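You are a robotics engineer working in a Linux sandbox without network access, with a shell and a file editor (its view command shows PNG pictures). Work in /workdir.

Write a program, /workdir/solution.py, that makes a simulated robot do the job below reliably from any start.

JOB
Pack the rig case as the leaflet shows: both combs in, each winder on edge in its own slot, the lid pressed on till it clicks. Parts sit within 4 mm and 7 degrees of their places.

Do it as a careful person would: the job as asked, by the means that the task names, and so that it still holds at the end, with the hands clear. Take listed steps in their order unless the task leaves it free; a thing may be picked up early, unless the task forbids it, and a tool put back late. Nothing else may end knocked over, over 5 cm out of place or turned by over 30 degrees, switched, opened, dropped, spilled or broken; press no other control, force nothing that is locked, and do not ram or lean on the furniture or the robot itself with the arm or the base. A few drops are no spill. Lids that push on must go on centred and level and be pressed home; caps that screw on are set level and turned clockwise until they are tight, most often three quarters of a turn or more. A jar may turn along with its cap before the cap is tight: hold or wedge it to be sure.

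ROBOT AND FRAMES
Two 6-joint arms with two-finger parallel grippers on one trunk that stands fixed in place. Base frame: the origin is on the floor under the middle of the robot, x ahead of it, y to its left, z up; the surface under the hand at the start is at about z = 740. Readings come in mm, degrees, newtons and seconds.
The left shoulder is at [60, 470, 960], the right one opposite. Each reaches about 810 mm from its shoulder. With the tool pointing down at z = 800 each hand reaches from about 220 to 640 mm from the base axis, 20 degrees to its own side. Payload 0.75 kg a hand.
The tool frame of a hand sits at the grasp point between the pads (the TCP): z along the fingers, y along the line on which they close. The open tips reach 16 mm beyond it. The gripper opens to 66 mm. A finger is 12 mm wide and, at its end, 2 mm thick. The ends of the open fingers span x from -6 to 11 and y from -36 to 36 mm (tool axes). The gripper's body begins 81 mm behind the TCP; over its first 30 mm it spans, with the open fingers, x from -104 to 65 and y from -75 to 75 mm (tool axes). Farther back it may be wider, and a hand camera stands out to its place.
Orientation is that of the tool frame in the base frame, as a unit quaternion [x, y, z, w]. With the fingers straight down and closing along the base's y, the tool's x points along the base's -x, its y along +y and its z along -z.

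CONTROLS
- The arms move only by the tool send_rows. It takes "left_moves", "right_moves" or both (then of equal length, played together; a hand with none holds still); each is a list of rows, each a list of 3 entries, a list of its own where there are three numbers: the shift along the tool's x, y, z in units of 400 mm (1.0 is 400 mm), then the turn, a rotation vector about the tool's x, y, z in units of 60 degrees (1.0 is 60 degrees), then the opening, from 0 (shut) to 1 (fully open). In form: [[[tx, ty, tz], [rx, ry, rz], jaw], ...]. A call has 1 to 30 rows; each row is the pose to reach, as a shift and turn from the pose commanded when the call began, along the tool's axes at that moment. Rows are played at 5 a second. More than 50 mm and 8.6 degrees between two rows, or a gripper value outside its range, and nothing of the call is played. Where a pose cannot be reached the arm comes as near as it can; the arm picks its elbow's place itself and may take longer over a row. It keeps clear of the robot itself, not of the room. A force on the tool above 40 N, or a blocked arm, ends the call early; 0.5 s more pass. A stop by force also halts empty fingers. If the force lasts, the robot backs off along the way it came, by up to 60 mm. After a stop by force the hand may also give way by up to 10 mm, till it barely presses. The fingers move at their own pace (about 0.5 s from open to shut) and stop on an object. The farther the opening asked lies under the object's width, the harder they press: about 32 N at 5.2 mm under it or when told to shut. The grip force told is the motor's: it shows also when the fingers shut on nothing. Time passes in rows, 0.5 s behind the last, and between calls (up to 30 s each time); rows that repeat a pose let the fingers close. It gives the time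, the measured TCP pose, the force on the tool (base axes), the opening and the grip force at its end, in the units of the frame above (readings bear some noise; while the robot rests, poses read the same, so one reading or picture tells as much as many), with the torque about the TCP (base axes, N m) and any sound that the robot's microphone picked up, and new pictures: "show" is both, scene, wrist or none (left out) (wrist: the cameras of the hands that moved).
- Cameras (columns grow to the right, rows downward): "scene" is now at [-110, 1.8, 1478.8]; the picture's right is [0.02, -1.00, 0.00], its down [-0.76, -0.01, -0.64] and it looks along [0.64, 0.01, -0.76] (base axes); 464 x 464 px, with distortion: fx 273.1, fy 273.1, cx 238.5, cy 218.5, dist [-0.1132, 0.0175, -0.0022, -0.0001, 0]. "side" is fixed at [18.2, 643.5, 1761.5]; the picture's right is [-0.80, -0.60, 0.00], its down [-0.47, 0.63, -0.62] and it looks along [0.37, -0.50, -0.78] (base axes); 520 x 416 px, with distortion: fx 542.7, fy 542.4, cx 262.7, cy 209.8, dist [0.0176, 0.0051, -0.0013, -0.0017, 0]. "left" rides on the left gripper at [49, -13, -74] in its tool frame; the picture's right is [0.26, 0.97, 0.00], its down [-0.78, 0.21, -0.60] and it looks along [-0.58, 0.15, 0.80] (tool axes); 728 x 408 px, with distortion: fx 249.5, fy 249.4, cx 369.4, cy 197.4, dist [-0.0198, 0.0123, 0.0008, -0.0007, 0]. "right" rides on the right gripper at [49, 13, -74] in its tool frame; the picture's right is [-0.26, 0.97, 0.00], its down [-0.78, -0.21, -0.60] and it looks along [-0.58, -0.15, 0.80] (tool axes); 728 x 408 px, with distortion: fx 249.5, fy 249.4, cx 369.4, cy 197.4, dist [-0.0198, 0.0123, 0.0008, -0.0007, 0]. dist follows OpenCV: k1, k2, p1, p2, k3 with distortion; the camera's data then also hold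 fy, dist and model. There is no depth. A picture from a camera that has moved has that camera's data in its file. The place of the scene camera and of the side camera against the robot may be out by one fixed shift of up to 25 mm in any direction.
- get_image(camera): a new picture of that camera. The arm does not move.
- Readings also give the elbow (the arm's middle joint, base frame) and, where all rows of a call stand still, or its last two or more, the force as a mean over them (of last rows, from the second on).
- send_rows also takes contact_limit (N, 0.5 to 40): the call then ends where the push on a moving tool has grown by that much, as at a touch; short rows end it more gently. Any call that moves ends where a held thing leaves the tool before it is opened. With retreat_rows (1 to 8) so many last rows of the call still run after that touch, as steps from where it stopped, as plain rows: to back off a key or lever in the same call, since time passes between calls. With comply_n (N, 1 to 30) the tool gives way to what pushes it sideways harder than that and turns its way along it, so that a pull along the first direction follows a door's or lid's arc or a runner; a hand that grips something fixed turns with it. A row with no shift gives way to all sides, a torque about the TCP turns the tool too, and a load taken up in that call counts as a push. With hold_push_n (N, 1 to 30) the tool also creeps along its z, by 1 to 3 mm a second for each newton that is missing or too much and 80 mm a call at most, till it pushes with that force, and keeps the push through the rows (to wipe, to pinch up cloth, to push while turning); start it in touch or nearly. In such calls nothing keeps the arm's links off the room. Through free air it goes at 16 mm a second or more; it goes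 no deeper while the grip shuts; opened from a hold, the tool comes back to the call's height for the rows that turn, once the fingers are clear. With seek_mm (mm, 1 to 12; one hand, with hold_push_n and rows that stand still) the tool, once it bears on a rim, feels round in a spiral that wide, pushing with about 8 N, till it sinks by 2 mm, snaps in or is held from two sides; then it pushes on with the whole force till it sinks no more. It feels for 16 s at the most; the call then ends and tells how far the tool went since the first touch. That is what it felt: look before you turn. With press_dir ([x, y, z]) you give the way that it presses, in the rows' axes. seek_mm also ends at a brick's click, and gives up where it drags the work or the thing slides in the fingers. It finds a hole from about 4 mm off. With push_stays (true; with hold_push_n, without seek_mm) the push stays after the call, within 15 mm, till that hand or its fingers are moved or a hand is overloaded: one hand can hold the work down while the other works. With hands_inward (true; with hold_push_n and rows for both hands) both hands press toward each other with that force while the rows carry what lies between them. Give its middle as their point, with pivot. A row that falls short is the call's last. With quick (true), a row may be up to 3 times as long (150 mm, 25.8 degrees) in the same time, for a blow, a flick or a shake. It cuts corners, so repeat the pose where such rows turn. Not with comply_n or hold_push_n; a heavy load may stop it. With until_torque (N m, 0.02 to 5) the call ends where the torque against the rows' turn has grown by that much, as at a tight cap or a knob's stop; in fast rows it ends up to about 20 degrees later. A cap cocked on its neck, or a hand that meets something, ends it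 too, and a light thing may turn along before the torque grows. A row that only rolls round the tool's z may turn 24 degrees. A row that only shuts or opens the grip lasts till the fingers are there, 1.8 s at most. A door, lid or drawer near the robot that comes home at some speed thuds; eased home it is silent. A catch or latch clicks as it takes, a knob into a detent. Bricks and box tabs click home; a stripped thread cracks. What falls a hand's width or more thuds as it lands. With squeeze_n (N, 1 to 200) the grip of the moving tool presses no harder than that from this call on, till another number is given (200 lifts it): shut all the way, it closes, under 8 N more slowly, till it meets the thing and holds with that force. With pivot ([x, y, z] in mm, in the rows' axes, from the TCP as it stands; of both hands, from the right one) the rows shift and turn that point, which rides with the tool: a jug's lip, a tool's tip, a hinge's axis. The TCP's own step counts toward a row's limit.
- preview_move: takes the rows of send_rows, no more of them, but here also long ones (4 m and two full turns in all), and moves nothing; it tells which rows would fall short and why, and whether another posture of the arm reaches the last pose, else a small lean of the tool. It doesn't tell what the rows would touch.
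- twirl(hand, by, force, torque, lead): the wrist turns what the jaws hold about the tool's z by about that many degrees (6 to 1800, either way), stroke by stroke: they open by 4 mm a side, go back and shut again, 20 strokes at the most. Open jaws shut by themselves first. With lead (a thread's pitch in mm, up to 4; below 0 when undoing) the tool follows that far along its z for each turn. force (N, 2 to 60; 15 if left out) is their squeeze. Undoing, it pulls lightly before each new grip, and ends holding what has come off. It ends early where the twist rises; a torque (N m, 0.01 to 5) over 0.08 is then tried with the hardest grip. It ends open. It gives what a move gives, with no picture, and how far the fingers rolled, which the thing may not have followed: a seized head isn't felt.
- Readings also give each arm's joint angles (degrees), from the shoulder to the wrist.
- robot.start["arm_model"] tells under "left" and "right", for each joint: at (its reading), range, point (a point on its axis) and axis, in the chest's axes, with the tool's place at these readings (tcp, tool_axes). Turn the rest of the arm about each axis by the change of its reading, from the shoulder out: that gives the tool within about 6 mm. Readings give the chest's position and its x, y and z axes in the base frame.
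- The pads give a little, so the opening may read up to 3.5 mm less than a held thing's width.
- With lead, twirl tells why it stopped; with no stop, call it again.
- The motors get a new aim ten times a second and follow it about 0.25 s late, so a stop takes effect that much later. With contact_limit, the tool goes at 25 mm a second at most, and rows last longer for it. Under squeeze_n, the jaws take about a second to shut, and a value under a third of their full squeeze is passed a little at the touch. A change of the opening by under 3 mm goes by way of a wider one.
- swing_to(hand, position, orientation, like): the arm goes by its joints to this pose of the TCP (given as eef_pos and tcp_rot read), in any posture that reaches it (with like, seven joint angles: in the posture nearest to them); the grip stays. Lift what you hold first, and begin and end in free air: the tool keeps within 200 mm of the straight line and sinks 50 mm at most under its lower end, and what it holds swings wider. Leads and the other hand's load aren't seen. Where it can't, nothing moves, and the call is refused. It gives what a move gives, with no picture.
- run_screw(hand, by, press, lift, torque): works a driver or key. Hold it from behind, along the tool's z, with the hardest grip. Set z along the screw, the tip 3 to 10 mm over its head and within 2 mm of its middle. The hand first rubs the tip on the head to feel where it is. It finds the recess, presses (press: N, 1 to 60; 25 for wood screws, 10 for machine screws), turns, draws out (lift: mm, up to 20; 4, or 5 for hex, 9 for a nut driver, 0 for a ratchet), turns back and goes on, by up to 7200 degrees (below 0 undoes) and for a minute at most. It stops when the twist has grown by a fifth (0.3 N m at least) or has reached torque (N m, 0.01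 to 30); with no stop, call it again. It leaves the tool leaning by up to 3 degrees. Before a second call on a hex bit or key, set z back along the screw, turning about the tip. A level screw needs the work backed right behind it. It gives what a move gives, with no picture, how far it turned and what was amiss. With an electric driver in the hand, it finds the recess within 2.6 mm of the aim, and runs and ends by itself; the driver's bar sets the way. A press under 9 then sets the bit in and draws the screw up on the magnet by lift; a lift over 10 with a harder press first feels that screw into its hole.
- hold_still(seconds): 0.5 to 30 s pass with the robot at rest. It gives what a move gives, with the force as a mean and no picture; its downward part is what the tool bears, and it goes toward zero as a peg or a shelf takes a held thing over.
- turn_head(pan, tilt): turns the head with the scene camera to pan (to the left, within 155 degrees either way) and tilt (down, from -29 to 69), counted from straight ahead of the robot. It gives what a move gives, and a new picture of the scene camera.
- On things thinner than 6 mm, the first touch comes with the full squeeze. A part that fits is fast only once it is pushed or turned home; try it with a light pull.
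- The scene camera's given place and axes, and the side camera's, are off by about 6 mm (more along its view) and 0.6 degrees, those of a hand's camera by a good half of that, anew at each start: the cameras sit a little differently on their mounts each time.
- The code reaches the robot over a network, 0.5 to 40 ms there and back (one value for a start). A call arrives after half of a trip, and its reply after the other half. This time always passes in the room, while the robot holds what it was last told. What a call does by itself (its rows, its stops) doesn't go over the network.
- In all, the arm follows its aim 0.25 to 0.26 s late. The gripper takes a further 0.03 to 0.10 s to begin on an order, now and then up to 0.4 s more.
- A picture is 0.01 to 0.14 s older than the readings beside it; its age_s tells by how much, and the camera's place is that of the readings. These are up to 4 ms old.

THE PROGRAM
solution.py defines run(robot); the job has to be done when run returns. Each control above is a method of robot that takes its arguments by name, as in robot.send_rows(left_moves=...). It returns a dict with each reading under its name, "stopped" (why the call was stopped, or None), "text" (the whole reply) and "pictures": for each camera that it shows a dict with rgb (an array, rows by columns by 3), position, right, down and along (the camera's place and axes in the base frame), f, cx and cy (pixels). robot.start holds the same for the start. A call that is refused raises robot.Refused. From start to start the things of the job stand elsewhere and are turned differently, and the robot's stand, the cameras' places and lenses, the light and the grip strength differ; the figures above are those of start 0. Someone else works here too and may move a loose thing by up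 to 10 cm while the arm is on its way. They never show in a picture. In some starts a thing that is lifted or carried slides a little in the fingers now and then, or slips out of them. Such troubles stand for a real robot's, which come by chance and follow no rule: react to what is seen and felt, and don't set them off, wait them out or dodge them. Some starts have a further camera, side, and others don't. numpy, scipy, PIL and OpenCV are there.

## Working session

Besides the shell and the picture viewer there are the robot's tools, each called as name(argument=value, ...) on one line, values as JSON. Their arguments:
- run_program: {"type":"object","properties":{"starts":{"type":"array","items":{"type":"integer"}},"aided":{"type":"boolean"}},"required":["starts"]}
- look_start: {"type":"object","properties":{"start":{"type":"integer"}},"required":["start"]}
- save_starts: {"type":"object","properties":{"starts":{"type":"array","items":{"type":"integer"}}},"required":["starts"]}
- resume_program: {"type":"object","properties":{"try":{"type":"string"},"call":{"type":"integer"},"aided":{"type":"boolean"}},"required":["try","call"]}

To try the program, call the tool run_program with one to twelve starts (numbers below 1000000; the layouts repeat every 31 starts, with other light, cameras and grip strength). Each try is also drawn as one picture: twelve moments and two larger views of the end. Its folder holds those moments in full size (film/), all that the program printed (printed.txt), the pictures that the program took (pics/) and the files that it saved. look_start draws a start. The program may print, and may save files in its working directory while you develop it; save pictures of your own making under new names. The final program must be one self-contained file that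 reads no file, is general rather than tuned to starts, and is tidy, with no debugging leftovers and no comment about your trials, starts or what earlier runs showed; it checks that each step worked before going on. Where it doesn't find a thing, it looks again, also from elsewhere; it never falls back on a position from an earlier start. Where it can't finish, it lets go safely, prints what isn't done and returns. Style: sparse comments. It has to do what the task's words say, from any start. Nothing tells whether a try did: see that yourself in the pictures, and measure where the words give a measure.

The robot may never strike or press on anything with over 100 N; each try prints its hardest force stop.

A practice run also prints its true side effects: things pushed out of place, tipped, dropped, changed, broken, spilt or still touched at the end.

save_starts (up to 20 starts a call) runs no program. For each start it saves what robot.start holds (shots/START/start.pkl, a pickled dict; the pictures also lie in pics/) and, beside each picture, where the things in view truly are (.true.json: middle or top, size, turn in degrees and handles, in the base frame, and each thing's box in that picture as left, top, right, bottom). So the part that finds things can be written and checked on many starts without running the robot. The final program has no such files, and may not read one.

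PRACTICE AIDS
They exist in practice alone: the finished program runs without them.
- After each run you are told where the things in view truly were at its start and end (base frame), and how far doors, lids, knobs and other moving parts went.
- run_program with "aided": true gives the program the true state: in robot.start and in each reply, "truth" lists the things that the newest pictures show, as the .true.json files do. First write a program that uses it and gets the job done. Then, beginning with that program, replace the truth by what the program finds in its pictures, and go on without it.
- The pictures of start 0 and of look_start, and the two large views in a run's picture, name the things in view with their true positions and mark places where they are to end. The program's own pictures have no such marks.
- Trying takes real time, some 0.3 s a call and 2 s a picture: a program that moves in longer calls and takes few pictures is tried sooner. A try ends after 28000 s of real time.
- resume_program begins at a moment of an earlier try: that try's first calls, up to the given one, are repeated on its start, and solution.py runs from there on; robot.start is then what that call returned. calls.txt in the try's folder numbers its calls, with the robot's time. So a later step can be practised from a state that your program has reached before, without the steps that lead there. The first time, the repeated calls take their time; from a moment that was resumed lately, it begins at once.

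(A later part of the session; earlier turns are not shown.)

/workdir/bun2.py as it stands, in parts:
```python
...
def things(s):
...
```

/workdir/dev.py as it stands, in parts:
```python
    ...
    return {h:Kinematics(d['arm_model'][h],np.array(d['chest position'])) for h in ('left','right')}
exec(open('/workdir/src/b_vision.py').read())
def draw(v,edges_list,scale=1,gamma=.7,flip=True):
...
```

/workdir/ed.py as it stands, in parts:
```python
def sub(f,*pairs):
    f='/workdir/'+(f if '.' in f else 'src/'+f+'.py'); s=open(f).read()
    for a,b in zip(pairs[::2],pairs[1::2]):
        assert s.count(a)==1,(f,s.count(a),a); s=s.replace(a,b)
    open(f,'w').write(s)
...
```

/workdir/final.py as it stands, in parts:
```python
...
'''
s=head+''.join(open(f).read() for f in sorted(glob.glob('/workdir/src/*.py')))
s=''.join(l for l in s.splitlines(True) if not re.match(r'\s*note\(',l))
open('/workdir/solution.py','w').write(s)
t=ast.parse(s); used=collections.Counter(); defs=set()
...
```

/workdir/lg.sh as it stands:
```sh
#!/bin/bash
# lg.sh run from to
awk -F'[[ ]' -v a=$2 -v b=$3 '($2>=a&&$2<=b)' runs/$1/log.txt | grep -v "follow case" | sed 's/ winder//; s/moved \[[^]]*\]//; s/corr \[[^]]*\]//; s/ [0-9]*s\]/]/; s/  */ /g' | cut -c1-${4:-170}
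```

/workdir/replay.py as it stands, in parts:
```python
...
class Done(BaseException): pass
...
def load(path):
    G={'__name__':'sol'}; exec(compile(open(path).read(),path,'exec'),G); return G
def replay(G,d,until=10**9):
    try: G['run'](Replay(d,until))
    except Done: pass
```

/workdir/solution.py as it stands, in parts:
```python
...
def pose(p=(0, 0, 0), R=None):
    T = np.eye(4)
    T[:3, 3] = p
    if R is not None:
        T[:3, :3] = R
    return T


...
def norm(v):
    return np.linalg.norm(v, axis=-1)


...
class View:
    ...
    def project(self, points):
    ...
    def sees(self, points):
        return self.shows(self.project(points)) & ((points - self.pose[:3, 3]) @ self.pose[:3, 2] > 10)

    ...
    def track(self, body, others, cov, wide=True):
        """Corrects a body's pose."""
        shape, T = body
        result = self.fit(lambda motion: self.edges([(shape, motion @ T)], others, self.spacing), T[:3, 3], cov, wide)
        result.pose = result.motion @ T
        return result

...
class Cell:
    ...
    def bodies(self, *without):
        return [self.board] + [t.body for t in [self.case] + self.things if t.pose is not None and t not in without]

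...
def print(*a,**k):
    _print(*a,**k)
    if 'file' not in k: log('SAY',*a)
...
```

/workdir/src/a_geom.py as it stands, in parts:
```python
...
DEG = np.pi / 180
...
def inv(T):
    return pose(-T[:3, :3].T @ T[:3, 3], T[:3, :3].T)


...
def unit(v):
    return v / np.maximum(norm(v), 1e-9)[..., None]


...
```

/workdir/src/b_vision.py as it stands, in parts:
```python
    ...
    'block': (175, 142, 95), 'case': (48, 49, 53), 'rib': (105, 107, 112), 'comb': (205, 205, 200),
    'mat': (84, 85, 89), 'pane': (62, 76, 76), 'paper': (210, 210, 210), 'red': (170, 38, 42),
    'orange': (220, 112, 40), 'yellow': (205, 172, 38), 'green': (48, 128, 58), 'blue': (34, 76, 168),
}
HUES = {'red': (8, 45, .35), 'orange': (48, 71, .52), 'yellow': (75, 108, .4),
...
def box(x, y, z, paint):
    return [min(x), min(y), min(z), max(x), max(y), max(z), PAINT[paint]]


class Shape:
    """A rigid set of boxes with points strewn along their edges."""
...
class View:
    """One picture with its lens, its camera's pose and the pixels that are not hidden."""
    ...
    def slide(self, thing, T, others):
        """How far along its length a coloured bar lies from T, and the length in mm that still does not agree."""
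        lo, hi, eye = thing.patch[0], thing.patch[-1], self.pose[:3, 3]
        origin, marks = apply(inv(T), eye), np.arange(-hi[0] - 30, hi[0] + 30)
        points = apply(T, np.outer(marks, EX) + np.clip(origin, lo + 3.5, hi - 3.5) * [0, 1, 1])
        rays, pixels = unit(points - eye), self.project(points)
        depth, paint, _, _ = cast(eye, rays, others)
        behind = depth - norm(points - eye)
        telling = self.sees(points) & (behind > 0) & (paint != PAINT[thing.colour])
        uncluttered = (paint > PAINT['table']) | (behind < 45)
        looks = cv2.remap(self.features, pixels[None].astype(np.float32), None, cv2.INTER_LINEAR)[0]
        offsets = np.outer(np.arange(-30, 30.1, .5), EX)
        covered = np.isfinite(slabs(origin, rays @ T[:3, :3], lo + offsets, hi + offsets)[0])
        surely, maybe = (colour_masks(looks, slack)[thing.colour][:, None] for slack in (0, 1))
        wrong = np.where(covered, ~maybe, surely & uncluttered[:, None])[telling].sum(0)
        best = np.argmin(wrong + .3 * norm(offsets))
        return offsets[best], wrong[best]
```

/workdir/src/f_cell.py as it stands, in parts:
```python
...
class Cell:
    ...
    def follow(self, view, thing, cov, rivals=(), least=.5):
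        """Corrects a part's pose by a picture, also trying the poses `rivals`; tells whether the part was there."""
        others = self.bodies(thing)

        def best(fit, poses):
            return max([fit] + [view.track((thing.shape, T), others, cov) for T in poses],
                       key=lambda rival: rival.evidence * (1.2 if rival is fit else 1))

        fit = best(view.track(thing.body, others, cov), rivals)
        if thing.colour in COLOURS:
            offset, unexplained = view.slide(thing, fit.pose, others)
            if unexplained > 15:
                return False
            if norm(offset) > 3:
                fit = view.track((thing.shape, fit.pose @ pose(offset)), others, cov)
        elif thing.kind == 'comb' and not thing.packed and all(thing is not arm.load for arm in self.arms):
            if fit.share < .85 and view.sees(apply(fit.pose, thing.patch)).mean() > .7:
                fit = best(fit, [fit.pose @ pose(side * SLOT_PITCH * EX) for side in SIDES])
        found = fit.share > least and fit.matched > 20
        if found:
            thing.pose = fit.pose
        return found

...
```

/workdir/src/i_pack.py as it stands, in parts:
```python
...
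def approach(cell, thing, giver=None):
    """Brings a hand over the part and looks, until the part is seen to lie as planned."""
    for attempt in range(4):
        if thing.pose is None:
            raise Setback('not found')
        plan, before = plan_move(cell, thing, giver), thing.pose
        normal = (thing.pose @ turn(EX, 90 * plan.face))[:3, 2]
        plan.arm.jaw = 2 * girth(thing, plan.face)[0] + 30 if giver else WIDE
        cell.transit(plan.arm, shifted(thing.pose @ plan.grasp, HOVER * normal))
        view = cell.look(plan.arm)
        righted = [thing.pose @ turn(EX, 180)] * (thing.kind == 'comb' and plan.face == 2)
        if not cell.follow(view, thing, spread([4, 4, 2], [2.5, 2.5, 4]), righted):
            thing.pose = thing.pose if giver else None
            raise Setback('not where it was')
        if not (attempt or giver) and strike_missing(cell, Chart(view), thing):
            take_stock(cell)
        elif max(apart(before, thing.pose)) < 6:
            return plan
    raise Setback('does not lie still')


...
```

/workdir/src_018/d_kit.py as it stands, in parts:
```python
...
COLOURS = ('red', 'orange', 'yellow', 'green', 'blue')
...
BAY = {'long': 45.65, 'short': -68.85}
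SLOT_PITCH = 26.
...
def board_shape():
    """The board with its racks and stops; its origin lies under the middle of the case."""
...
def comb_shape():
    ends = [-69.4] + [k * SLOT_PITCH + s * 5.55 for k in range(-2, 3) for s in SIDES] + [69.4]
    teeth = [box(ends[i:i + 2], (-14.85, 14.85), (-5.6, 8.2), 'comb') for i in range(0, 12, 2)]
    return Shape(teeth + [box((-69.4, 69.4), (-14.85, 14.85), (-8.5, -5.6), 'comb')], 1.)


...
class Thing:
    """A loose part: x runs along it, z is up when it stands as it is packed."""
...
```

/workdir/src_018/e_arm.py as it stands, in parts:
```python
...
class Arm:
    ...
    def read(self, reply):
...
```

```bash
cd /workdir && cat > tcomb.py <<'EOF'
import sys
from replay import *
import numpy as np
d=sys.argv[1]
G=load(d+'/solution.py')
apply,turn,EX,EZ,spread=G['apply'],G['turn'],G['EX'],G['EZ'],G['spread']
def wave(view,T):
    marks=np.arange(-65,65.)
    points=apply(T,np.outer(marks,EX))+8*EZ
    seen=view.sees(points)
    if seen.sum()<5: return 0,0
    light=cv2.remap(view.features,view.project(points[seen])[None].astype(np.float32),None,cv2.INTER_LINEAR)[0,:,0]
    return abs(((light-light.mean())*np.exp(2j*np.pi*marks[seen]/26)).mean()),seen.sum()
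out=[]
def hook(kind,v,cell,x):
    if all(c.packed for c in cell.combs): raise Done()
    if kind=='follow' and x.kind=='comb' and not x.packed and x.pose is not None and all(a.load is not x for a in cell.arms):
        w,n=wave(v,x.pose); r=[]
        for roll in (0,180):
            f=v.track((x.shape,x.pose@turn(EX,roll)),cell.bodies(x),spread([4,4,2],[2.5,2.5,4]))
            r.append('%d/%.2f'%(f.matched,f.share))
        print(os.path.basename(d),v.n,np.round(x.pose[:3,3]),'tilt %d'%(np.degrees(np.arccos(x.pose[2,2]))),'wave %.3f n %d'%(w,n),*r,flush=True)
G['HOOK']=hook
replay(G,d,300)
EOF
export OMP_NUM_THREADS=1; time (ls -d runs/020_start* runs/019_start* | grep -v png | LOGF=/dev/null timeout 570 xargs -P2 -n1 python3 tcomb.py > /tmp/tcomb.txt 2>&1); wc -l /tmp/tcomb.txt; sort -s -k1,1 /tmp/tcomb.txt | cut -c1-110
```

```text
175 /tmp/tcomb.txt
019_start64 36 [-196.   45.    3.] tilt 37 wave 0.209 n 130 233/0.91 164/0.79
019_start64 40 [-196.   45.    3.] tilt 37 wave 0.279 n 124 260/0.77 83/0.48
019_start64 66 [ 0. 45. 12.] tilt 0 wave 0.184 n 130 278/0.98 169/0.89
019_start64 70 [123.  29.   9.] tilt 0 wave 0.224 n 130 247/0.95 143/0.82
019_start64 74 [123.  29.   9.] tilt 0 wave 0.238 n 128 346/0.98 121/0.65
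019_start64 98 [  1. -69.  13.] tilt 0 wave 0.200 n 130 273/0.97 168/0.88
019_start65 31 [-173.  118.    8.] tilt 0 wave 0.201 n 130 227/0.95 154/0.88
019_start65 35 [-173.  118.    8.] tilt 0 wave 0.217 n 130 330/0.95 166/0.80
019_start65 59 [ 0. 46. 12.] tilt 0 wave 0.170 n 130 282/0.94 172/0.90
019_start65 62 [-142.  -64.   11.] tilt 0 wave 0.159 n 130 242/1.00 136/0.80
019_start65 66 [-142.  -64.   10.] tilt 0 wave 0.180 n 114 320/1.00 216/0.82
019_start65 91 [  1. -69.  14.] tilt 0 wave 0.135 n 130 309/0.99 217/0.89
019_start68 30 [-143.  144.    9.] tilt 0 wave 0.211 n 130 268/0.99 211/0.86
019_start68 34 [-143.  144.    9.] tilt 0 wave 0.219 n 130 348/0.92 103/0.56
019_start68 58 [-0. 45. 13.] tilt 0 wave 0.240 n 130 295/0.92 235/0.91
019_start68 61 [-155.  -76.   10.] tilt 0 wave 0.202 n 130 266/0.99 209/0.86
019_start68 65 [-155.  -76.   10.] tilt 0 wave 0.222 n 130 375/0.97 99/0.54
019_start68 88 [ -1. -69.  13.] tilt 0 wave 0.231 n 130 299/0.98 233/0.88
019_start73 30 [-143.  106.    8.] tilt 0 wave 0.237 n 124 205/0.87 69/0.52
019_start73 34 [-151.  111.    8.] tilt 0 wave 0.237 n 130 212/0.81 82/0.64
019_start73 37 [-151.  111.    9.] tilt 0 wave 0.188 n 128 260/0.97 192/0.86
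019_start73 41 [-151.  111.    8.] tilt 0 wave 0.204 n 113 285/0.94 194/0.80
019_start73 52 [-152.  119.    8.] tilt 0 wave 0.188 n 130 262/0.98 209/0.88
019_start73 56 [-152.  120.    8.] tilt 0 wave 0.189 n 114 290/0.98 160/0.82
019_start73 86 [ 0. 45. 14.] tilt 0 wave 0.204 n 130 251/0.89 154/0.86
019_start73 89 [-143.  -66.    9.] tilt 0 wave 0.224 n 130 237/1.00 208/0.89
019_start73 93 [-143.  -66.    9.] tilt 0 wave 0.289 n 130 343/0.97 200/0.72
019_start73 114 [ -0. -69.  12.] tilt 0 wave 0.257 n 130 261/0.92 219/0.91
019_start74 65 [-143.  -66.    8.] tilt 0 wave 0.212 n 130 260/0.99 203/0.86
019_start74 73 [-143.  -66.    9.] tilt 0 wave 0.216 n 130 263/1.00 201/0.84
019_start74 77 [-143.  -66.    9.] tilt 0 wave 0.253 n 130 351/0.99 207/0.81
019_start74 107 [-1. 45. 12.] tilt 0 wave 0.203 n 130 271/0.94 170/0.88
019_start74 109 [-211. -121.    3.] tilt 90 wave 0.404 n 110 185/0.98 120/0.65
019_start74 113 [-211. -120.    3.] tilt 90 wave 0.436 n 87 201/0.91 137/0.62
019_start74 144 [-130.   58.    8.] tilt 0 wave 0.201 n 130 290/0.96 232/0.85
019_start74 147 [-130.   58.    8.] tilt 0 wave 0.198 n 130 243/1.00 150/0.84
019_start74 151 [-130.   58.    8.] tilt 0 wave 0.215 n 130 358/0.97 157/0.79
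019_start74 175 [ -0. -69.  12.] tilt 0 wave 0.217 n 130 281/0.98 159/0.84
019_start80 32 [-143.  106.    8.] tilt 0 wave 0.254 n 130 248/0.92 173/0.87
019_start80 36 [-143.  106.    8.] tilt 0 wave 0.244 n 125 369/0.96 143/0.74
019_start80 61 [ 1. 45. 13.] tilt 0 wave 0.220 n 130 318/0.97 181/0.88
019_start80 65 [-202. -100.    2.] tilt 32 wave 0.193 n 130 242/0.95 148/0.93
019_start80 69 [-202. -100.    2.] tilt 32 wave 0.214 n 130 317/0.82 257/0.83
019_start80 111 [  0. -69.  13.] tilt 0 wave 0.207 n 130 271/0.99 159/0.89
019_start85 32 [-139.   78.    8.] tilt 0 wave 0.217 n 121 218/0.89 134/0.83
019_start85 36 [-139.   78.    8.] tilt 0 wave 0.221 n 102 289/0.96 115/0.68
019_start85 61 [ 0. 45. 13.] tilt 0 wave 0.168 n 114 236/0.98 124/0.74
019_start85 65 [-158.  -82.    9.] tilt 0 wave 0.263 n 130 204/0.82 148/0.86
019_start85 69 [-158.  -81.    9.] tilt 0 wave 0.265 n 130 319/0.91 179/0.82
019_start85 97 [  1. -69.  13.] tilt 0 wave 0.232 n 130 268/0.92 152/0.88
019_start86 36 [-151.  155.    8.] tilt 0 wave 0.240 n 130 212/0.87 153/0.84
019_start86 40 [-151.  155.    8.] tilt 0 wave 0.255 n 114 268/0.85 156/0.79
019_start86 69 [ 0. 46. 12.] tilt 0 wave 0.177 n 130 292/0.95 175/0.89
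019_start86 71 [-143.  -38.    8.] tilt 0 wave 0.281 n 130 199/0.81 154/0.87
019_start86 75 [-143.  -39.    9.] tilt 0 wave 0.285 n 130 316/0.86 156/0.79
019_start86 97 [  1. -69.  12.] tilt 0 wave 0.249 n 130 258/0.86 174/0.89
019_start87 37 [-143.  106.    9.] tilt 0 wave 0.206 n 130 260/1.00 159/0.83
019_start87 41 [-143.  106.    8.] tilt 0 wave 0.205 n 104 316/0.98 113/0.65
019_start87 69 [ 0. 46. 14.] tilt 0 wave 0.168 n 130 307/0.98 169/0.86
019_start87 73 [-203.  -17.    3.] tilt 32 wave 0.174 n 121 211/0.94 135/0.88
019_start87 77 [-203.  -17.    3.] tilt 32 wave 0.190 n 108 252/0.79 122/0.73
019_start87 100 [  1. -69.  13.] tilt 0 wave 0.187 n 120 256/0.97 143/0.84
019_start88 37 [-143.  106.    8.] tilt 0 wave 0.205 n 130 256/1.00 158/0.84
019_start88 41 [-143.  106.    8.] tilt 0 wave 0.217 n 128 340/0.94 123/0.65
019_start88 64 [-0. 46. 13.] tilt 0 wave 0.190 n 130 276/0.94 159/0.80
019_start88 67 [-148. -210.    8.] tilt 0 wave 0.196 n 130 249/1.00 160/0.87
019_start88 71 [-148. -210.    8.] tilt 0 wave 0.202 n 127 349/0.96 124/0.67
019_start88 94 [ -1. -69.  13.] tilt 0 wave 0.216 n 130 286/0.97 173/0.87
019_start89 35 [-143.  106.    9.] tilt 0 wave 0.200 n 130 268/0.99 210/0.83
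019_start89 42 [-143.  106.    9.] tilt 0 wave 0.176 n 130 268/0.99 219/0.88
019_start89 46 [-143.  106.    9.] tilt 0 wave 0.199 n 113 334/0.98 147/0.64
019_start89 78 [-1. 46. 12.] tilt 0 wave 0.142 n 130 304/0.98 233/0.89
019_start89 81 [-157.  -39.    9.] tilt 0 wave 0.200 n 130 232/0.91 156/0.88
019_start89 85 [-157.  -38.    9.] tilt 0 wave 0.192 n 111 310/0.95 163/0.83
019_start89 108 [  1. -68.  13.] tilt 0 wave 0.204 n 126 259/0.96 144/0.84
019_start90 41 [-143.  105.    9.] tilt 0 wave 0.221 n 130 262/0.92 177/0.73
019_start90 43 [-143.  106.    9.] tilt 0 wave 0.203 n 120 223/1.00 133/0.82
019_start90 47 [-143.  106.    9.] tilt 0 wave 0.232 n 106 285/0.96 139/0.79
019_start90 78 [ 0. 46. 13.] tilt 0 wave 0.180 n 119 260/0.98 142/0.84
019_start90 81 [-163.  -84.    8.] tilt 0 wave 0.216 n 130 252/0.98 164/0.88
019_start90 85 [-163.  -83.    8.] tilt 0 wave 0.228 n 129 344/0.96 205/0.85
019_start90 107 [ -0. -70.  13.] tilt 0 wave 0.228 n 130 274/0.97 169/0.87
020_start3100 37 [-169.  131.    9.] tilt 0 wave 0.198 n 130 262/0.98 158/0.83
020_start3100 41 [-169.  131.    9.] tilt 0 wave 0.208 n 107 315/0.98 136/0.75
020_start3100 66 [-0. 46. 12.] tilt 0 wave 0.164 n 129 283/0.95 156/0.83
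020_start3100 69 [-143.  -66.   10.] tilt 0 wave 0.190 n 129 252/1.00 142/0.81
020_start3100 73 [-143.  -66.    9.] tilt 0 wave 0.200 n 106 326/0.99 127/0.74
020_start3100 100 [  1. -69.  13.] tilt 0 wave 0.203 n 123 266/0.95 150/0.85
020_start3101 30 [-179.  172.    9.] tilt 0 wave 0.212 n 130 192/0.77 150/0.84
020_start3101 34 [-179.  172.    8.] tilt 0 wave 0.254 n 113 266/0.82 162/0.81
020_start3101 57 [ 1. 47. 13.] tilt 0 wave 0.152 n 130 274/0.96 154/0.87
020_start3101 60 [-181.  -59.   10.] tilt 179 wave 0.282 n 123 177/0.82 216/0.81
020_start3101 64 [-181.  -59.    9.] tilt 179 wave 0.296 n 105 133/0.76 243/0.73
020_start3101 89 [-128.   28.    8.] tilt 179 wave 0.259 n 116 140/0.83 196/0.83
020_start3101 94 [-128.   28.    8.] tilt 179 wave 0.217 n 130 206/0.87 195/0.81
020_start3101 98 [-128.   28.    9.] tilt 179 wave 0.235 n 112 162/0.81 251/0.84
020_start3101 129 [-130.   31.   15.] tilt 90 wave 0.361 n 80 108/0.74 144/0.99
020_start3101 132 [-130.   31.   15.] tilt 90 wave 0.301 n 113 120/0.71 162/0.96
020_start3101 136 [-130.   31.   15.] tilt 90 wave 0.009 n 98 20/0.10 18/0.09
020_start3101 146 [-130.   31.   15.] tilt 90 wave 0.003 n 123 10/0.06 15/0.09
020_start3101 162 [-106.  -31.   15.] tilt 93 wave 0.345 n 102 128/0.81 78/0.50
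020_start3101 173 [-106.  -31.   16.] tilt 93 wave 0.363 n 103 143/0.90 91/0.57
020_start3101 177 [-106.  -31.   16.] tilt 93 wave 0.341 n 86 167/0.89 120/0.63
020_start3101 209 [-143.   29.    7.] tilt 1 wave 0.306 n 130 179/0.72 145/0.86
020_start3101 212 [-143.   28.    8.] tilt 0 wave 0.265 n 130 187/0.75 146/0.83
020_start3101 244 [-143.   28.    9.] tilt 0 wave 0.250 n 130 179/0.74 146/0.84
020_start3101 248 [-143.   28.    8.] tilt 0 wave 0.279 n 130 246/0.72 176/0.80
020_start3101 275 [  1. -68.  13.] tilt 0 wave 0.207 n 130 264/0.90 163/0.86
020_start3102 37 [-196.   45.    3.] tilt 38 wave 0.204 n 130 233/0.95 140/0.74
020_start3102 41 [-196.   45.    3.] tilt 37 wave 0.323 n 130 261/0.72 95/0.49
020_start3102 65 [-0. 46. 13.] tilt 0 wave 0.188 n 130 258/0.92 143/0.77
020_start3102 69 [123.  28.   9.] tilt 0 wave 0.173 n 130 265/1.00 155/0.76
020_start3102 73 [123.  28.   9.] tilt 0 wave 0.214 n 121 355/0.96 119/0.63
020_start3102 96 [ -0. -70.  13.] tilt 0 wave 0.178 n 130 275/0.95 163/0.84
020_start3104 37 [-143.  106.    9.] tilt 0 wave 0.223 n 130 252/0.99 163/0.87
020_start3104 41 [-143.  106.    9.] tilt 0 wave 0.221 n 111 310/0.99 158/0.82
020_start3104 73 [ 0. 47. 13.] tilt 0 wave 0.187 n 130 307/0.98 160/0.87
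020_start3104 76 [-143.  -66.    9.] tilt 0 wave 0.224 n 129 246/0.99 142/0.82
020_start3104 80 [-143.  -66.    8.] tilt 0 wave 0.242 n 106 307/0.97 137/0.80
020_start3104 104 [ -0. -70.  12.] tilt 0 wave 0.215 n 125 269/0.97 151/0.85
020_start3105 33 [-143.  106.    9.] tilt 0 wave 0.211 n 117 216/0.98 135/0.82
020_start3105 41 [-143.  106.    9.] tilt 0 wave 0.216 n 120 226/0.99 137/0.84
020_start3105 45 [-143.  106.    9.] tilt 0 wave 0.222 n 101 288/0.93 120/0.73
020_start3105 76 [ 0. 45. 12.] tilt 0 wave 0.176 n 124 274/0.98 147/0.85
020_start3105 80 [-182. -138.    9.] tilt 0 wave 0.255 n 130 257/0.94 150/0.87
020_start3105 84 [-183. -137.    9.] tilt 0 wave 0.254 n 130 349/0.92 228/0.87
020_start3105 109 [ -0. -70.  13.] tilt 0 wave 0.227 n 130 289/0.98 223/0.91
020_start3107 39 [-161.  -47.    8.] tilt 0 wave 0.222 n 130 214/0.96 145/0.86
020_start3107 43 [-161.  -47.    8.] tilt 0 wave 0.225 n 130 292/0.94 149/0.80
020_start3107 72 [-1. 46. 13.] tilt 0 wave 0.203 n 130 265/0.98 163/0.90
020_start3107 76 [ -65. -150.    9.] tilt 0 wave 0.183 n 130 278/0.99 222/0.89
020_start3107 80 [ -65. -150.    8.] tilt 0 wave 0.190 n 109 332/0.95 109/0.63
020_start3107 105 [ -0. -69.  13.] tilt 0 wave 0.180 n 128 324/0.98 231/0.89
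020_start3108 35 [-143.  106.    9.] tilt 0 wave 0.205 n 130 253/0.97 159/0.82
020_start3108 39 [-143.  106.    9.] tilt 0 wave 0.227 n 128 347/0.96 136/0.70
020_start3108 64 [ 0. 45. 12.] tilt 0 wave 0.201 n 130 287/0.91 171/0.85
020_start3108 67 [-143.  -64.    9.] tilt 0 wave 0.164 n 124 250/1.00 136/0.80
020_start3108 71 [-143.  -64.    8.] tilt 0 wave 0.177 n 102 310/0.99 129/0.76
020_start3108 96 [  0. -69.  13.] tilt 0 wave 0.182 n 122 267/0.93 149/0.85
020_start3109 37 [122. -11.   9.] tilt 0 wave 0.152 n 130 254/0.98 143/0.79
020_start3109 41 [122. -11.   9.] tilt 0 wave 0.179 n 127 351/1.00 135/0.70
020_start3109 68 [ 1. 46. 12.] tilt 0 wave 0.131 n 130 270/0.96 151/0.79
020_start3109 72 [-207. -111.   -4.] tilt 0 wave 0.223 n 130 247/0.94 119/0.73
020_start3109 76 [-207. -111.   -4.] tilt 0 wave 0.237 n 129 288/0.82 73/0.46
020_start3109 97 [ -1. -70.  12.] tilt 0 wave 0.227 n 130 268/0.98 122/0.75
020_start3110 33 [-129.   62.    9.] tilt 0 wave 0.213 n 130 234/0.91 158/0.88
020_start3110 37 [-129.   62.    9.] tilt 0 wave 0.227 n 121 323/0.97 217/0.83
020_start3110 61 [-0. 46. 12.] tilt 0 wave 0.171 n 130 303/0.98 168/0.89
020_start3110 64 [-208.   39.   -4.] tilt 0 wave 0.244 n 130 209/0.83 151/0.89
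020_start3110 68 [-208.   39.   -3.] tilt 0 wave 0.257 n 130 311/0.84 200/0.83
020_start3110 98 [ -1. -70.  13.] tilt 0 wave 0.200 n 130 273/0.99 214/0.92
020_start3116 35 [-153.  115.    9.] tilt 0 wave 0.260 n 124 201/0.84 132/0.82
020_start3116 38 [-153.  116.   10.] tilt 0 wave 0.264 n 118 181/0.82 139/0.85
020_start3116 42 [-153.  115.    9.] tilt 0 wave 0.251 n 102 260/0.84 136/0.83
020_start3116 66 [ 0. 45. 13.] tilt 0 wave 0.223 n 115 253/0.94 151/0.85
020_start3116 68 [-159.  -52.    9.] tilt 0 wave 0.270 n 130 210/0.84 156/0.87
020_start3116 72 [-159.  -52.    8.] tilt 0 wave 0.260 n 128 261/0.73 135/0.75
020_start3116 99 [  0. -69.  13.] tilt 0 wave 0.272 n 130 277/0.90 180/0.89
020_start3120 32 [-143.  106.    9.] tilt 0 wave 0.193 n 130 258/0.99 202/0.85
020_start3120 36 [-143.  106.    8.] tilt 0 wave 0.231 n 112 342/0.97 148/0.62
020_start3120 60 [ 0. 45. 13.] tilt 0 wave 0.180 n 127 308/0.98 209/0.87
020_start3120 62 [-143.  -66.    8.] tilt 0 wave 0.227 n 130 252/0.97 207/0.87
020_start3120 66 [-143.  -66.    8.] tilt 0 wave 0.241 n 130 355/0.93 146/0.65
020_start3120 92 [ -1. -70.  13.] tilt 0 wave 0.207 n 130 294/0.96 227/0.89
020_start3129 35 [-163.   76.    9.] tilt 0 wave 0.208 n 130 253/0.97 147/0.86
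020_start3129 39 [-163.   76.    9.] tilt 0 wave 0.208 n 107 295/0.92 127/0.71
020_start3129 86 [-1. 47. 13.] tilt 0 wave 0.196 n 125 276/0.99 150/0.84
020_start3129 90 [-157.  -74.    8.] tilt 1 wave 0.252 n 130 219/0.84 215/0.91
020_start3129 93 [-157.  -75.    8.] tilt 0 wave 0.236 n 121 188/0.85 135/0.85
020_start3129 97 [-157.  -76.    8.] tilt 0 wave 0.233 n 102 271/0.84 132/0.78
020_start3129 123 [ -0. -67.  13.] tilt 0 wave 0.220 n 117 237/0.90 146/0.85
comb: slipped out of the fingers
comb: not where it was
comb: not seen between the fingers
comb: not where it was
real	3m55.892s
user	7m41.663s
sys	0m3.267s
```

```bash
cd /workdir && cat mkfol.py tfol2.py; ls ds | head -30; du -sh ds; df -h /workdir | tail -1
```

```text
import sys,pickle
from replay import *
import numpy as np
out=[]
def pk(v): return dict(rgb=v.rgb.astype(np.uint8),f=v.focal[0],fy=v.focal[1],cx=v.centre[0],cy=v.centre[1],dist=v.dist,position=v.pose[:3,3],right=v.pose[:3,0],down=v.pose[:3,1],along=v.pose[:3,2],clear=v.clear)
for d in sys.argv[1:]:
    G=load(d+'/solution.py'); last=[None]
    def hook(kind,v,cell,x):
        if kind=='look': last[0]=(v,x)
        elif x in cell.things:
            v0,arm=last[0]
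            out.append((d[5:],v0.n,pk(v0),cell.things.index(x),[q.pose for q in cell.things],arm.tool,arm.load is x,v.last.matched,v.last.share,[(t['name'],np.array(t['centre'])-G['Rec'].origin) for t in G['Rec'].truth]))
    G['HOOK']=hook; replay(G,d)
pickle.dump(out,open('ds/follow.pkl','wb'))
exec(open('/workdir/tf.py').read().split("if __name")[0])
ims={}
for d,n,p,i,poses,tool,held,m,sh,truth in pickle.load(open('ds/follow.pkl','rb')):
    if d[-2:]+':%d'%n not in sys.argv[1:]: continue
    v=View(p); c=FC(); [v.hide(apply(tool,h)) for h in finger_hulls(29 if i<2 else 8.8)]; v.clear=v.clear if held else p['clear']
    for t,P in zip(c.things,poses): t.pose=P
    x=c.things[i]; f=v.track(x.body,c.bodies(x),spread(1,1)); e=f.edges
    ims[d,n]=dev.draw(v,[(e.points[f.good],(0,255,0)),(e.points[~f.good],(255,0,0))],2,.7)[:,480:1000]
dev.grid(ims.values(),len(ims),'v/a.png')
follow.pkl
h_014_start18.pkl
h_014_start23.pkl
h_014_start24.pkl
h_014_start26.pkl
h_014_start27.pkl
h_014_start28.pkl
h_015_start0.pkl
h_015_start1.pkl
h_015_start10.pkl
h_015_start11.pkl
h_015_start33.pkl
h_015_start34.pkl
h_015_start4.pkl
h_015_start5.pkl
h_015_start6.pkl
h_015_start7.pkl
h_015_start8.pkl
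h_015_start9.pkl
lid.pkl
r1.pkl
r12.pkl
r19.pkl
r20.pkl
r22.pkl
r30.pkl
r7.pkl
r9.pkl
rel1.pkl
rel9.pkl
1.2G	ds
/dev/vda        252G  6.9G   75G   9% /
```

```bash
cd /workdir && cat > mkcomb.py <<'EOF'
import sys,pickle
from replay import *
import numpy as np
d=sys.argv[1]
G=load(d+'/solution.py')
def pk(v): return dict(rgb=v.rgb.astype(np.uint8),f=v.focal[0],fy=v.focal[1],cx=v.centre[0],cy=v.centre[1],dist=v.dist,position=v.pose[:3,3],right=v.pose[:3,0],down=v.pose[:3,1],along=v.pose[:3,2],clear=v.clear)
out=[]; f0=G['Cell'].follow; P={}
def follow(cell,v,x,cov,rivals=(),least=.5):
    poses=[t.pose for t in [cell.case]+cell.things]
    r=f0(cell,v,x,cov,rivals,least)
    if x.kind=='comb' and hasattr(v,'n'):
        tr=[t for t in G['Rec'].truth if 'comb' in t['name']]
        t=min(tr,key=lambda t:np.linalg.norm(np.array(t['centre'])-G['Rec'].origin-x.pose[:3,3])) if tr else None
        if t: out.append(dict(run=d[5:],n=v.n,pic=P.setdefault(v.n,pk(v)),i=cell.things.index(x),poses=poses,cov=cov,rivals=rivals,least=least,held=any(a.load is x for a in cell.arms),packed=x.packed,found=r,centre=np.array(t['centre'])-G['Rec'].origin,yaw=t['yaw'],tilt=t['tilt']))
    if sum(t.packed for t in cell.things)>=4: raise Done()
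    return r
G['Cell'].follow=follow
replay(G,d,400)
pickle.dump(out,open('ds/c_%s.pkl'%d[5:],'wb'))
EOF
export OMP_NUM_THREADS=1; time (ls -d runs/020_start* runs/019_start* runs/018_start* | grep -v png | LOGF=/dev/null timeout 575 xargs -P2 -n1 python3 mkcomb.py > /tmp/tcomb.txt 2>&1); cat /tmp/tcomb.txt; ls ds/c_* | wc -l
```

```text
comb: not where it was
comb: slipped out of the fingers
comb: slipped out of the fingers
long green winder: not where it was
comb: not where it was
comb: not seen between the fingers
comb: not where it was
33
real	7m2.995s
user	13m37.111s
sys	0m7.474s
```

```bash
cd /workdir && cat > tcomb2.py <<'EOF'
import sys,pickle,glob,re,numpy as np
src=''.join(open(f).read() for f in sorted(glob.glob('/workdir/src/*.py')))
var=sys.argv[1]
if var!='old':
    g=int(var)
    src=src.replace("'mat': (84, 85, 89),","'mat': (84, 85, 89), 'slot': (%d,%d,%d),"%(g,g,g-4))
    src=src.replace("    return Shape(teeth + [box(","    teeth += [box(ends[i:i + 2], (-14.7, 14.7), (-5.7, -5.55), 'slot') for i in range(1, 11, 2)]\n    return Shape(teeth + [box(")
def note(*a): pass
exec(src); cv2.setNumThreads(1)
class A: load=None
class FC(Cell):
    def __init__(s):
        s.arms=[A(),A()]; s.board,s.case=(board_shape(),np.eye(4)),Thing('case','case')
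        s.combs=[Thing('comb','comb') for _ in BAY]; s.winders=[Thing(k,c) for k in BAY for c in COLOURS]; s.lid=Thing('lid','blue'); s.things=s.combs+s.winders+[s.lid]
c=FC(); t0=View.track; L=[]
def track(*a,**k): r=t0(*a,**k); L.append(r); return r
View.track=track
R=[]
for f in sorted(glob.glob('ds/c_*.pkl')):
    for k,s in enumerate(pickle.load(open(f,'rb'))):
        if s['packed'] and k%3: continue
        v=View(s['pic']); v.clear=s['pic']['clear']
        for t,P in zip([c.case]+c.things,s['poses']): t.pose=P
        x=c.things[s['i']]; x.packed=s['packed']; c.arms[0].load=x if s['held'] else None
        if abs(np.degrees(np.arccos(x.pose[2,2]))-s['tilt'])>60: x.pose=x.pose@turn(EX,180)
        L.clear(); r=c.follow(v,x,s['cov'],s['rivals'] if s['held'] else (),s['least'])
        fit=next((l for l in L if l.pose is x.pose),L[0])
        yaw=(np.arctan2(fit.pose[1,0],fit.pose[0,0])/DEG-s['yaw']-90+90)%180-90
        R.append((s['run'],s['n'],'held' if s['held'] else 'packed' if s['packed'] else 'loose',r,fit.matched,fit.share,*(fit.pose[:3,3]-s['centre']),yaw,np.degrees(np.arccos(min(1,fit.pose[2,2])))-s['tilt']))
pickle.dump(R,open('/tmp/tc_%s.pkl'%var,'wb'))
np.set_printoptions(precision=2,suppress=True)
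for kind in ('loose','held','packed'):
    a=np.array([r[3:] for r in R if r[2]==kind],float); ok=a[:,0]>0
    print(var,kind,len(a),'found',ok.sum(),'n',np.percentile(a[ok,1],[5,50]),'share',np.percentile(a[ok,2],[1,5,25,50]),'med',np.median(a[ok,3:],0),'p90',np.percentile(abs(a[ok,3:]),90,0),'p99',np.percentile(abs(a[ok,3:]),99,0))
EOF
export OMP_NUM_THREADS=1; time (echo old 165 150 135 | xargs -P2 -n1 python3 tcomb2.py)
```

```text
old loose 228 found 225 n [187.8 264. ] share [0.72 0.78 0.9  0.95] med [-0.08  0.02  0.52 -0.02  0.28] p90 [0.64 0.74 1.1  0.47 0.6 ] p99 [1.76 2.09 2.18 0.83 2.95]
old held 237 found 237 n [202.4 284. ] share [0.65 0.73 0.83 0.89] med [-0.11 -0.08  0.19 -0.03  0.15] p90 [0.65 0.87 0.99 0.49 0.78] p99 [1.13 1.94 2.35 4.23 1.74]
old packed 179 found 162 n [ 35.05 131.  ] share [0.6  0.66 0.77 0.83] med [ 0.03 -0.14  0.55  0.03  0.1 ] p90 [0.69 1.1  0.69 0.3  0.3 ] p99 [1.58 4.27 1.23 0.49 0.75]
165 loose 228 found 225 n [204.6 259. ] share [0.78 0.86 0.96 0.98] med [-0.07  0.03  0.55 -0.02  0.3 ] p90 [0.6  0.74 1.15 0.47 0.68] p99 [1.79 2.11 2.34 0.81 3.  ]
165 held 237 found 237 n [170.8 253. ] share [0.69 0.77 0.85 0.9 ] med [-0.12 -0.07  0.25 -0.05  0.24] p90 [0.65 0.88 1.13 0.54 0.85] p99 [1.17 1.93 2.36 4.42 1.65]
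165 packed 179 found 153 n [ 32.2 109. ] share [0.54 0.62 0.77 0.87] med [ 0.02 -0.18  0.53  0.03  0.1 ] p90 [0.67 1.14 0.69 0.31 0.32] p99 [1.61 4.38 1.32 0.52 0.78]
150 loose 228 found 225 n [204.2 275. ] share [0.77 0.85 0.96 0.98] med [-0.1   0.03  0.41 -0.01  0.34] p90 [0.64 0.73 0.97 0.47 0.8 ] p99 [1.76 2.09 2.02 0.82 2.59]
150 held 237 found 237 n [207.6 312. ] share [0.71 0.81 0.88 0.91] med [-0.13 -0.08  0.07 -0.04  0.23] p90 [0.69 0.86 0.92 0.5  0.82] p99 [1.11 1.93 2.19 4.22 1.56]
150 packed 179 found 156 n [ 32.75 128.  ] share [0.57 0.65 0.8  0.88] med [ 0.02 -0.18  0.53  0.03  0.1 ] p90 [0.69 1.11 0.69 0.3  0.33] p99 [1.6  4.38 1.43 0.51 0.77]
135 loose 228 found 225 n [204.2 275. ] share [0.7  0.84 0.96 0.98] med [-0.11  0.03  0.41 -0.01  0.34] p90 [0.64 0.73 0.98 0.47 0.8 ] p99 [1.77 2.09 2.02 0.78 2.75]
135 held 237 found 237 n [207.8 311. ] share [0.7  0.8  0.88 0.91] med [-0.12 -0.08  0.08 -0.04  0.24] p90 [0.68 0.87 0.91 0.5  0.81] p99 [1.11 1.93 2.2  4.25 1.54]
135 packed 179 found 156 n [ 32.75 127.5 ] share [0.57 0.65 0.8  0.88] med [ 0.02 -0.18  0.53  0.03  0.1 ] p90 [0.69 1.11 0.69 0.3  0.33] p99 [1.6  4.38 1.43 0.51 0.77]
real	0m56.307s
user	1m45.921s
sys	0m1.007s
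```

```bash
cd /workdir && cp -r src src_020 && cat ed.py && PYTHONPATH=. python3 - <<'EOF'
from ed import *
sub('b_vision',"""    'mat': (84, 85, 89), 'pane': (62, 76, 76), 'paper': (210, 210, 210), 'red': (170, 38, 42),
    'orange': (220, 112, 40), 'yellow': (205, 172, 38), 'green': (48, 128, 58), 'blue': (34, 76, 168),
""","""    'slot': (150, 150, 146), 'mat': (84, 85, 89), 'pane': (62, 76, 76), 'paper': (210, 210, 210),
    'red': (170, 38, 42), 'orange': (220, 112, 40), 'yellow': (205, 172, 38), 'green': (48, 128, 58),
    'blue': (34, 76, 168),
""")
sub('d_kit',"""    return Shape(teeth + [box((-69.4""","""    slots = [box(ends[i:i + 2], (-14.7, 14.7), (-5.7, -5.55), 'slot') for i in range(1, 11, 2)]
    return Shape(teeth + slots + [box((-69.4""")
sub('b_vision',"""        return offsets[best], wrong[best]
""","""        return offsets[best], wrong[best]

    def belies(self, comb, T):
        \"\"\"Whether a comb at T shows a plain face where its slots should be, or slots on its back.\"\"\"
        facing, marks = unit(apply(inv(T), self.pose[:3, 3]))[2], np.arange(-2.5 * SLOT_PITCH, 2.5 * SLOT_PITCH)
        points = apply(T, np.outer(marks, EX) + np.sign(facing) * comb.half[2] * EZ)
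        seen = self.sees(points)
        if abs(facing) < .6 or seen.mean() < .5:
            return False
        light = cv2.remap(self.features, self.project(points[None, seen]).astype(np.float32), None, cv2.INTER_LINEAR)
        bands = (light - light.mean(1))[0, :, 0] * np.exp(2j * np.pi * marks[seen] / SLOT_PITCH)
        return (abs(bands.mean()) > .055) != (facing > 0)
""")
sub('f_cell',"""            if fit.share < .85 and view.sees""","""            if view.belies(thing, fit.pose):
                fit = view.track((thing.shape, fit.pose @ turn(EX, 180)), others, cov)
            if fit.share < .85 and view.sees""")
sub('i_pack',"""        righted = [thing.pose @ turn(EX, 180)] * (thing.kind == 'comb' and plan.face == 2)
        if not cell.follow(view, thing, spread([4, 4, 2], [2.5, 2.5, 4]), righted):""","""        flipped = [thing.pose @ turn(EX, 180)] * (thing.kind == 'comb' and plan.face % 2)
        if not cell.follow(view, thing, spread([4, 4, 2], [2.5, 2.5, 4]), flipped):""")
EOF
sed -i "s/^        if abs(np.degrees(np.arccos(x.pose\[2,2\]))-s\['tilt'\])>60: x.pose=x.pose@turn(EX,180)/        if (abs(np.degrees(np.arccos(x.pose[2,2]))-s['tilt'])>60) != (len(sys.argv)>2 and not s['held'] and not s['packed'] and s['tilt']<50): x.pose=x.pose@turn(EX,180)/" tcomb2.py
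export OMP_NUM_THREADS=1; python3 tcomb2.py old; python3 tcomb2.py old flip; python3 - <<'EOF'
import pickle,numpy as np
for r in pickle.load(open('/tmp/tc_old.pkl','rb')):
    if r[2]!='packed' and (not r[3] or abs(r[-1])>3 or abs(r[-2])>1.5 or max(map(abs,r[6:9]))>2): print(*[round(float(x),2) if not isinstance(x,str) else x for x in r])
EOF
```

```text
def sub(f,*pairs):
    f='/workdir/'+(f if '.' in f else 'src/'+f+'.py'); s=open(f).read()
    for a,b in zip(pairs[::2],pairs[1::2]):
        assert s.count(a)==1,(f,s.count(a),a); s=s.replace(a,b)
    open(f,'w').write(s)
def block(f,start,end,new):
    f='/workdir/'+(f if '.' in f else 'src/'+f+'.py'); s=open(f).read()
    assert s.count(start)==1,(f,s.count(start),start); i=s.index(start); j=s.index(end,i+1) if end else len(s)
    open(f,'w').write(s[:i]+new+s[j:])
old loose 228 found 225 n [204.2 275. ] share [0.77 0.85 0.96 0.98] med [-0.1   0.03  0.41 -0.01  0.34] p90 [0.64 0.73 0.97 0.47 0.8 ] p99 [1.76 2.09 2.02 0.82 2.59]
old held 237 found 237 n [207.6 312. ] share [0.71 0.81 0.88 0.91] med [-0.13 -0.08  0.07 -0.04  0.23] p90 [0.69 0.86 0.92 0.5  0.82] p99 [1.11 1.93 2.19 4.22 1.56]
old packed 179 found 156 n [ 32.75 128.  ] share [0.57 0.65 0.8  0.88] med [ 0.02 -0.18  0.53  0.03  0.1 ] p90 [0.69 1.11 0.69 0.3  0.33] p99 [1.6  4.38 1.43 0.51 0.77]
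old loose 228 found 225 n [202.6 276. ] share [0.77 0.84 0.97 0.98] med [-0.09  0.03  0.41 -0.01  0.33] p90 [0.63 0.72 0.98 0.47 0.82] p99 [1.77 2.09 2.04 0.82 2.59]
old held 237 found 237 n [207.6 312. ] share [0.71 0.81 0.88 0.91] med [-0.13 -0.08  0.07 -0.04  0.23] p90 [0.69 0.86 0.92 0.5  0.82] p99 [1.11 1.93 2.19 4.22 1.56]
old packed 179 found 156 n [ 32.75 128.  ] share [0.57 0.65 0.8  0.88] med [ 0.02 -0.18  0.53  0.03  0.1 ] p90 [0.69 1.11 0.69 0.3  0.33] p99 [1.6  4.38 1.43 0.51 0.77]
018_start13 60.0 loose 0.0 21.0 0.12 26.32 90.13 0.46 1.81 179.49
018_start37 74.0 held 1.0 291.0 0.9 0.38 0.82 3.7 -0.03 -0.67
019_start65 62.0 loose 1.0 217.0 1.0 0.76 2.31 2.78 -0.02 0.24
019_start65 66.0 loose 1.0 260.0 0.99 0.71 2.41 2.23 -0.06 0.39
019_start65 71.0 held 1.0 245.0 0.99 0.45 0.55 2.23 0.03 0.21
019_start65 91.0 loose 1.0 365.0 0.98 1.14 0.45 2.13 0.37 0.4
019_start74 117.0 held 1.0 198.0 0.73 0.08 -0.77 -0.72 -71.52 0.13
019_start90 92.0 held 1.0 361.0 0.89 -0.38 -2.47 1.0 -0.03 -0.57
019_start90 94.0 held 1.0 357.0 0.88 -0.93 -2.3 0.4 -0.39 -0.71
020_start3101 105.0 held 1.0 260.0 0.86 -0.1 0.39 -0.06 -4.28 -0.14
020_start3101 107.0 held 1.0 142.0 0.86 -0.38 -0.12 -0.08 -4.12 0.21
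020_start3101 111.0 held 1.0 191.0 0.83 -0.32 -0.94 0.07 -4.75 -0.12
020_start3101 118.0 held 1.0 201.0 0.91 -0.14 -1.14 0.79 -3.22 -1.63
020_start3101 136.0 loose 0.0 0.0 0.0 -22.17 60.98 -0.26 -3.93 2.28
020_start3101 146.0 loose 0.0 10.0 0.04 -21.85 62.03 -0.22 -1.02 0.92
020_start3101 173.0 loose 1.0 182.0 0.78 0.48 0.43 0.7 0.77 3.67
020_start3101 177.0 loose 1.0 212.0 0.79 0.61 0.29 0.58 0.5 3.77
020_start3101 182.0 held 1.0 177.0 0.7 -0.1 -0.06 -0.59 2.07 0.55
020_start3101 197.0 held 1.0 261.0 0.96 -0.18 0.04 0.5 -1.57 0.35
020_start3108 67.0 loose 1.0 219.0 1.0 -0.02 2.15 0.44 0.09 0.25
020_start3109 80.0 held 1.0 232.0 0.74 0.72 -0.54 -0.54 0.94 3.03
020_start3129 67.0 held 1.0 338.0 0.98 -0.11 -0.58 2.15 0.04 -0.37
020_start3129 82.0 held 1.0 337.0 0.98 2.71 -1.81 2.21 -0.52 0.27
020_start3129 86.0 loose 1.0 325.0 0.99 2.07 -0.88 1.25 -0.35 0.59
```

```bash
cd /workdir && ./lg.sh 020_start3102 455 545 170 | grep -v "look \|follow case\|follow comb" | head -90
```

```text
[457] follow short blue True 56 0.95 est-true [0.7 2. 0.1] yaw -1.1 tilt 124.5/129
[462] follow short blue True 57 0.9 est-true [0.1 2. -0.4] yaw -1.0 tilt 124.4/132
[462] dragged off [-37.6 1.1 8.2 -1.2 34.4 -0.3]
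[462] PLAN short blue at [141.1 361. 0.6] left drag cost 23.96 face 3 pad [-0.7 4.9 10.3] pitch -60.26 skew [0. 0. 0.] goal [176.1 361. -7.5] lean 90.0
[464] follow short blue True 57 0.85 est-true [-0.8 1.7 2.1] yaw -0.8 tilt 126.9/132
[469] follow short blue True 39 1.0 est-true [2.3 2.4 1.1] yaw -0.7 tilt 144.5/138
[469] dragged off [-33.7 0.5 10.7 -0.6 54.6 -0.4]
[469] PLAN short blue at [142.3 361.4 3.1] left aside cost 10.18 face 2 pad [-12. -0. 8.] pitch -0.0 skew [10. -0. 0.] goal [-145. 210. 15.] lean 0.0
[471] follow short blue True 89 0.89 est-true [0.6 0.6 0.8] yaw -0.2 tilt 138.8/138
[475] follow short blue True 94 0.85 est-true [0.6 0.7 0.3] yaw 0.1 tilt 138.0/138
[477] grasp off [-1.5 1.2 -2. 0.5 -0.4 0.6]
[480] follow short blue True 59 0.89 est-true [0.6 0.6 0.1] yaw -0.2 tilt 148.2/149
[480] held [0. 1. 0.]
[484] aligned off [1.2 0.6 13.4 0.1 -0.2 0.2]
[485] p 0.0 f 4.0 w 0 off [1.1 0.9 12.8 0.2 -0.2 0.1]
[486] p 0.0 f 3.6 w 0 off [-0.7 0.2 8.8 0.3 -0.1 0.1]
[487] p 1.3 f 4.2 w 0 off [-0.2 -0.3 6.6 0.2 -0.2 0.1]
[488] p 0.3 f 4.3 w 0 off [-0.1 -0.4 2.3 0.2 -0.2 0.1]
[489] p 0.4 f 4.6 w 0 off [-0.2 -0.2 -0.3 0.3 -0.2 0.1]
[492] follow short blue True 86 0.91 est-true [-0.2 0.7 0.1] yaw 0.4 tilt 179.6/180
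[492] released off [-0.2 -0.3 0.1 0.2 -0.3 0.4]
[495] confirm short blue 3 0.03
[497] confirm short blue 21 0.18
[499] confirm short blue 11 0.11
[499] follow short blue False 0 0.0 est-true [-0.2 0.7 0.1] yaw 0.4 tilt 0.4/180
[499] SAY short blue: does not sit right
[504] identify short blue 0.76
[506] confirm long red 152 0.87
[506] confirm short red 47 0.84
[506] confirm short orange 44 0.80
[506] confirm short yellow 46 0.87
[506] confirm short green 44 0.83
[509] confirm long orange 83 0.60
[509] confirm long blue 157 0.84
[514] confirm long orange 136 0.88
[514] confirm long green 133 0.85
[521] PLAN short blue at [-145.3 209.8 15.1] right home cost 0.29 face 0 pad [0. 0. 8.] pitch 32.0 skew [0. 0. 0.] goal [-52.1 -69.3 21.9] lean 0.06
[524] follow short blue True 82 1.0 est-true [-0.2 0.5 -0.1] yaw 0.3 tilt 1.7/180
[528] follow short blue True 128 1.0 est-true [-0.2 0.2 -0.3] yaw 0.1 tilt 1.7/180
[529] grasp off [-0.1 -0. 0.7 0.4 -0.7 -0.7]
[532] follow short blue True 104 0.95 est-true [-0. -0.3 -0.6] yaw -0.5 tilt 0.7/179
[532] held [0. 0. -0.]
[534] follow short blue True 96 0.86 est-true [0.4 -0.6 -0. ] yaw -0.6 tilt 0.4/179
[535] aligned off [0.1 -0.1 27.3 0.3 -0.1 0.1]
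[536] follow short blue True 97 0.9 est-true [-0.5 -0.3 -0. ] yaw -0.7 tilt 1.0/178
[536] p 0.0 f 4.4 w 0 off [-0.1 -0. 27. 0.9 -0.1 0.1]
[537] p 0.0 f 3.6 w 0 off [0.1 0.4 22.9 0.8 -0.1 0.1]
[538] p 0.0 f 4.6 w 0 off [-0.2 0.3 19. 0.8 -0.2 0.2]
[539] p 0.5 f 5.1 w 0 off [-0.7 0.4 16.1 0.8 -0. 0.3]
[540] p 1.0 f 4.1 w 0 off [-0.4 0.2 15.2 0.7 -0.2 0.4]
[541] p 0.4 f 4.4 w 0 off [-1. -0.1 11.2 0.7 0. 0.3]
[542] p 0.0 f 4.2 w 0 off [-0.3 -1.9 5.9 0.6 0.2 0.1]
[543] p 0.0 f 4.8 w 0 off [-0.4 -1.2 0.5 0.6 0.2 -0.1]
```

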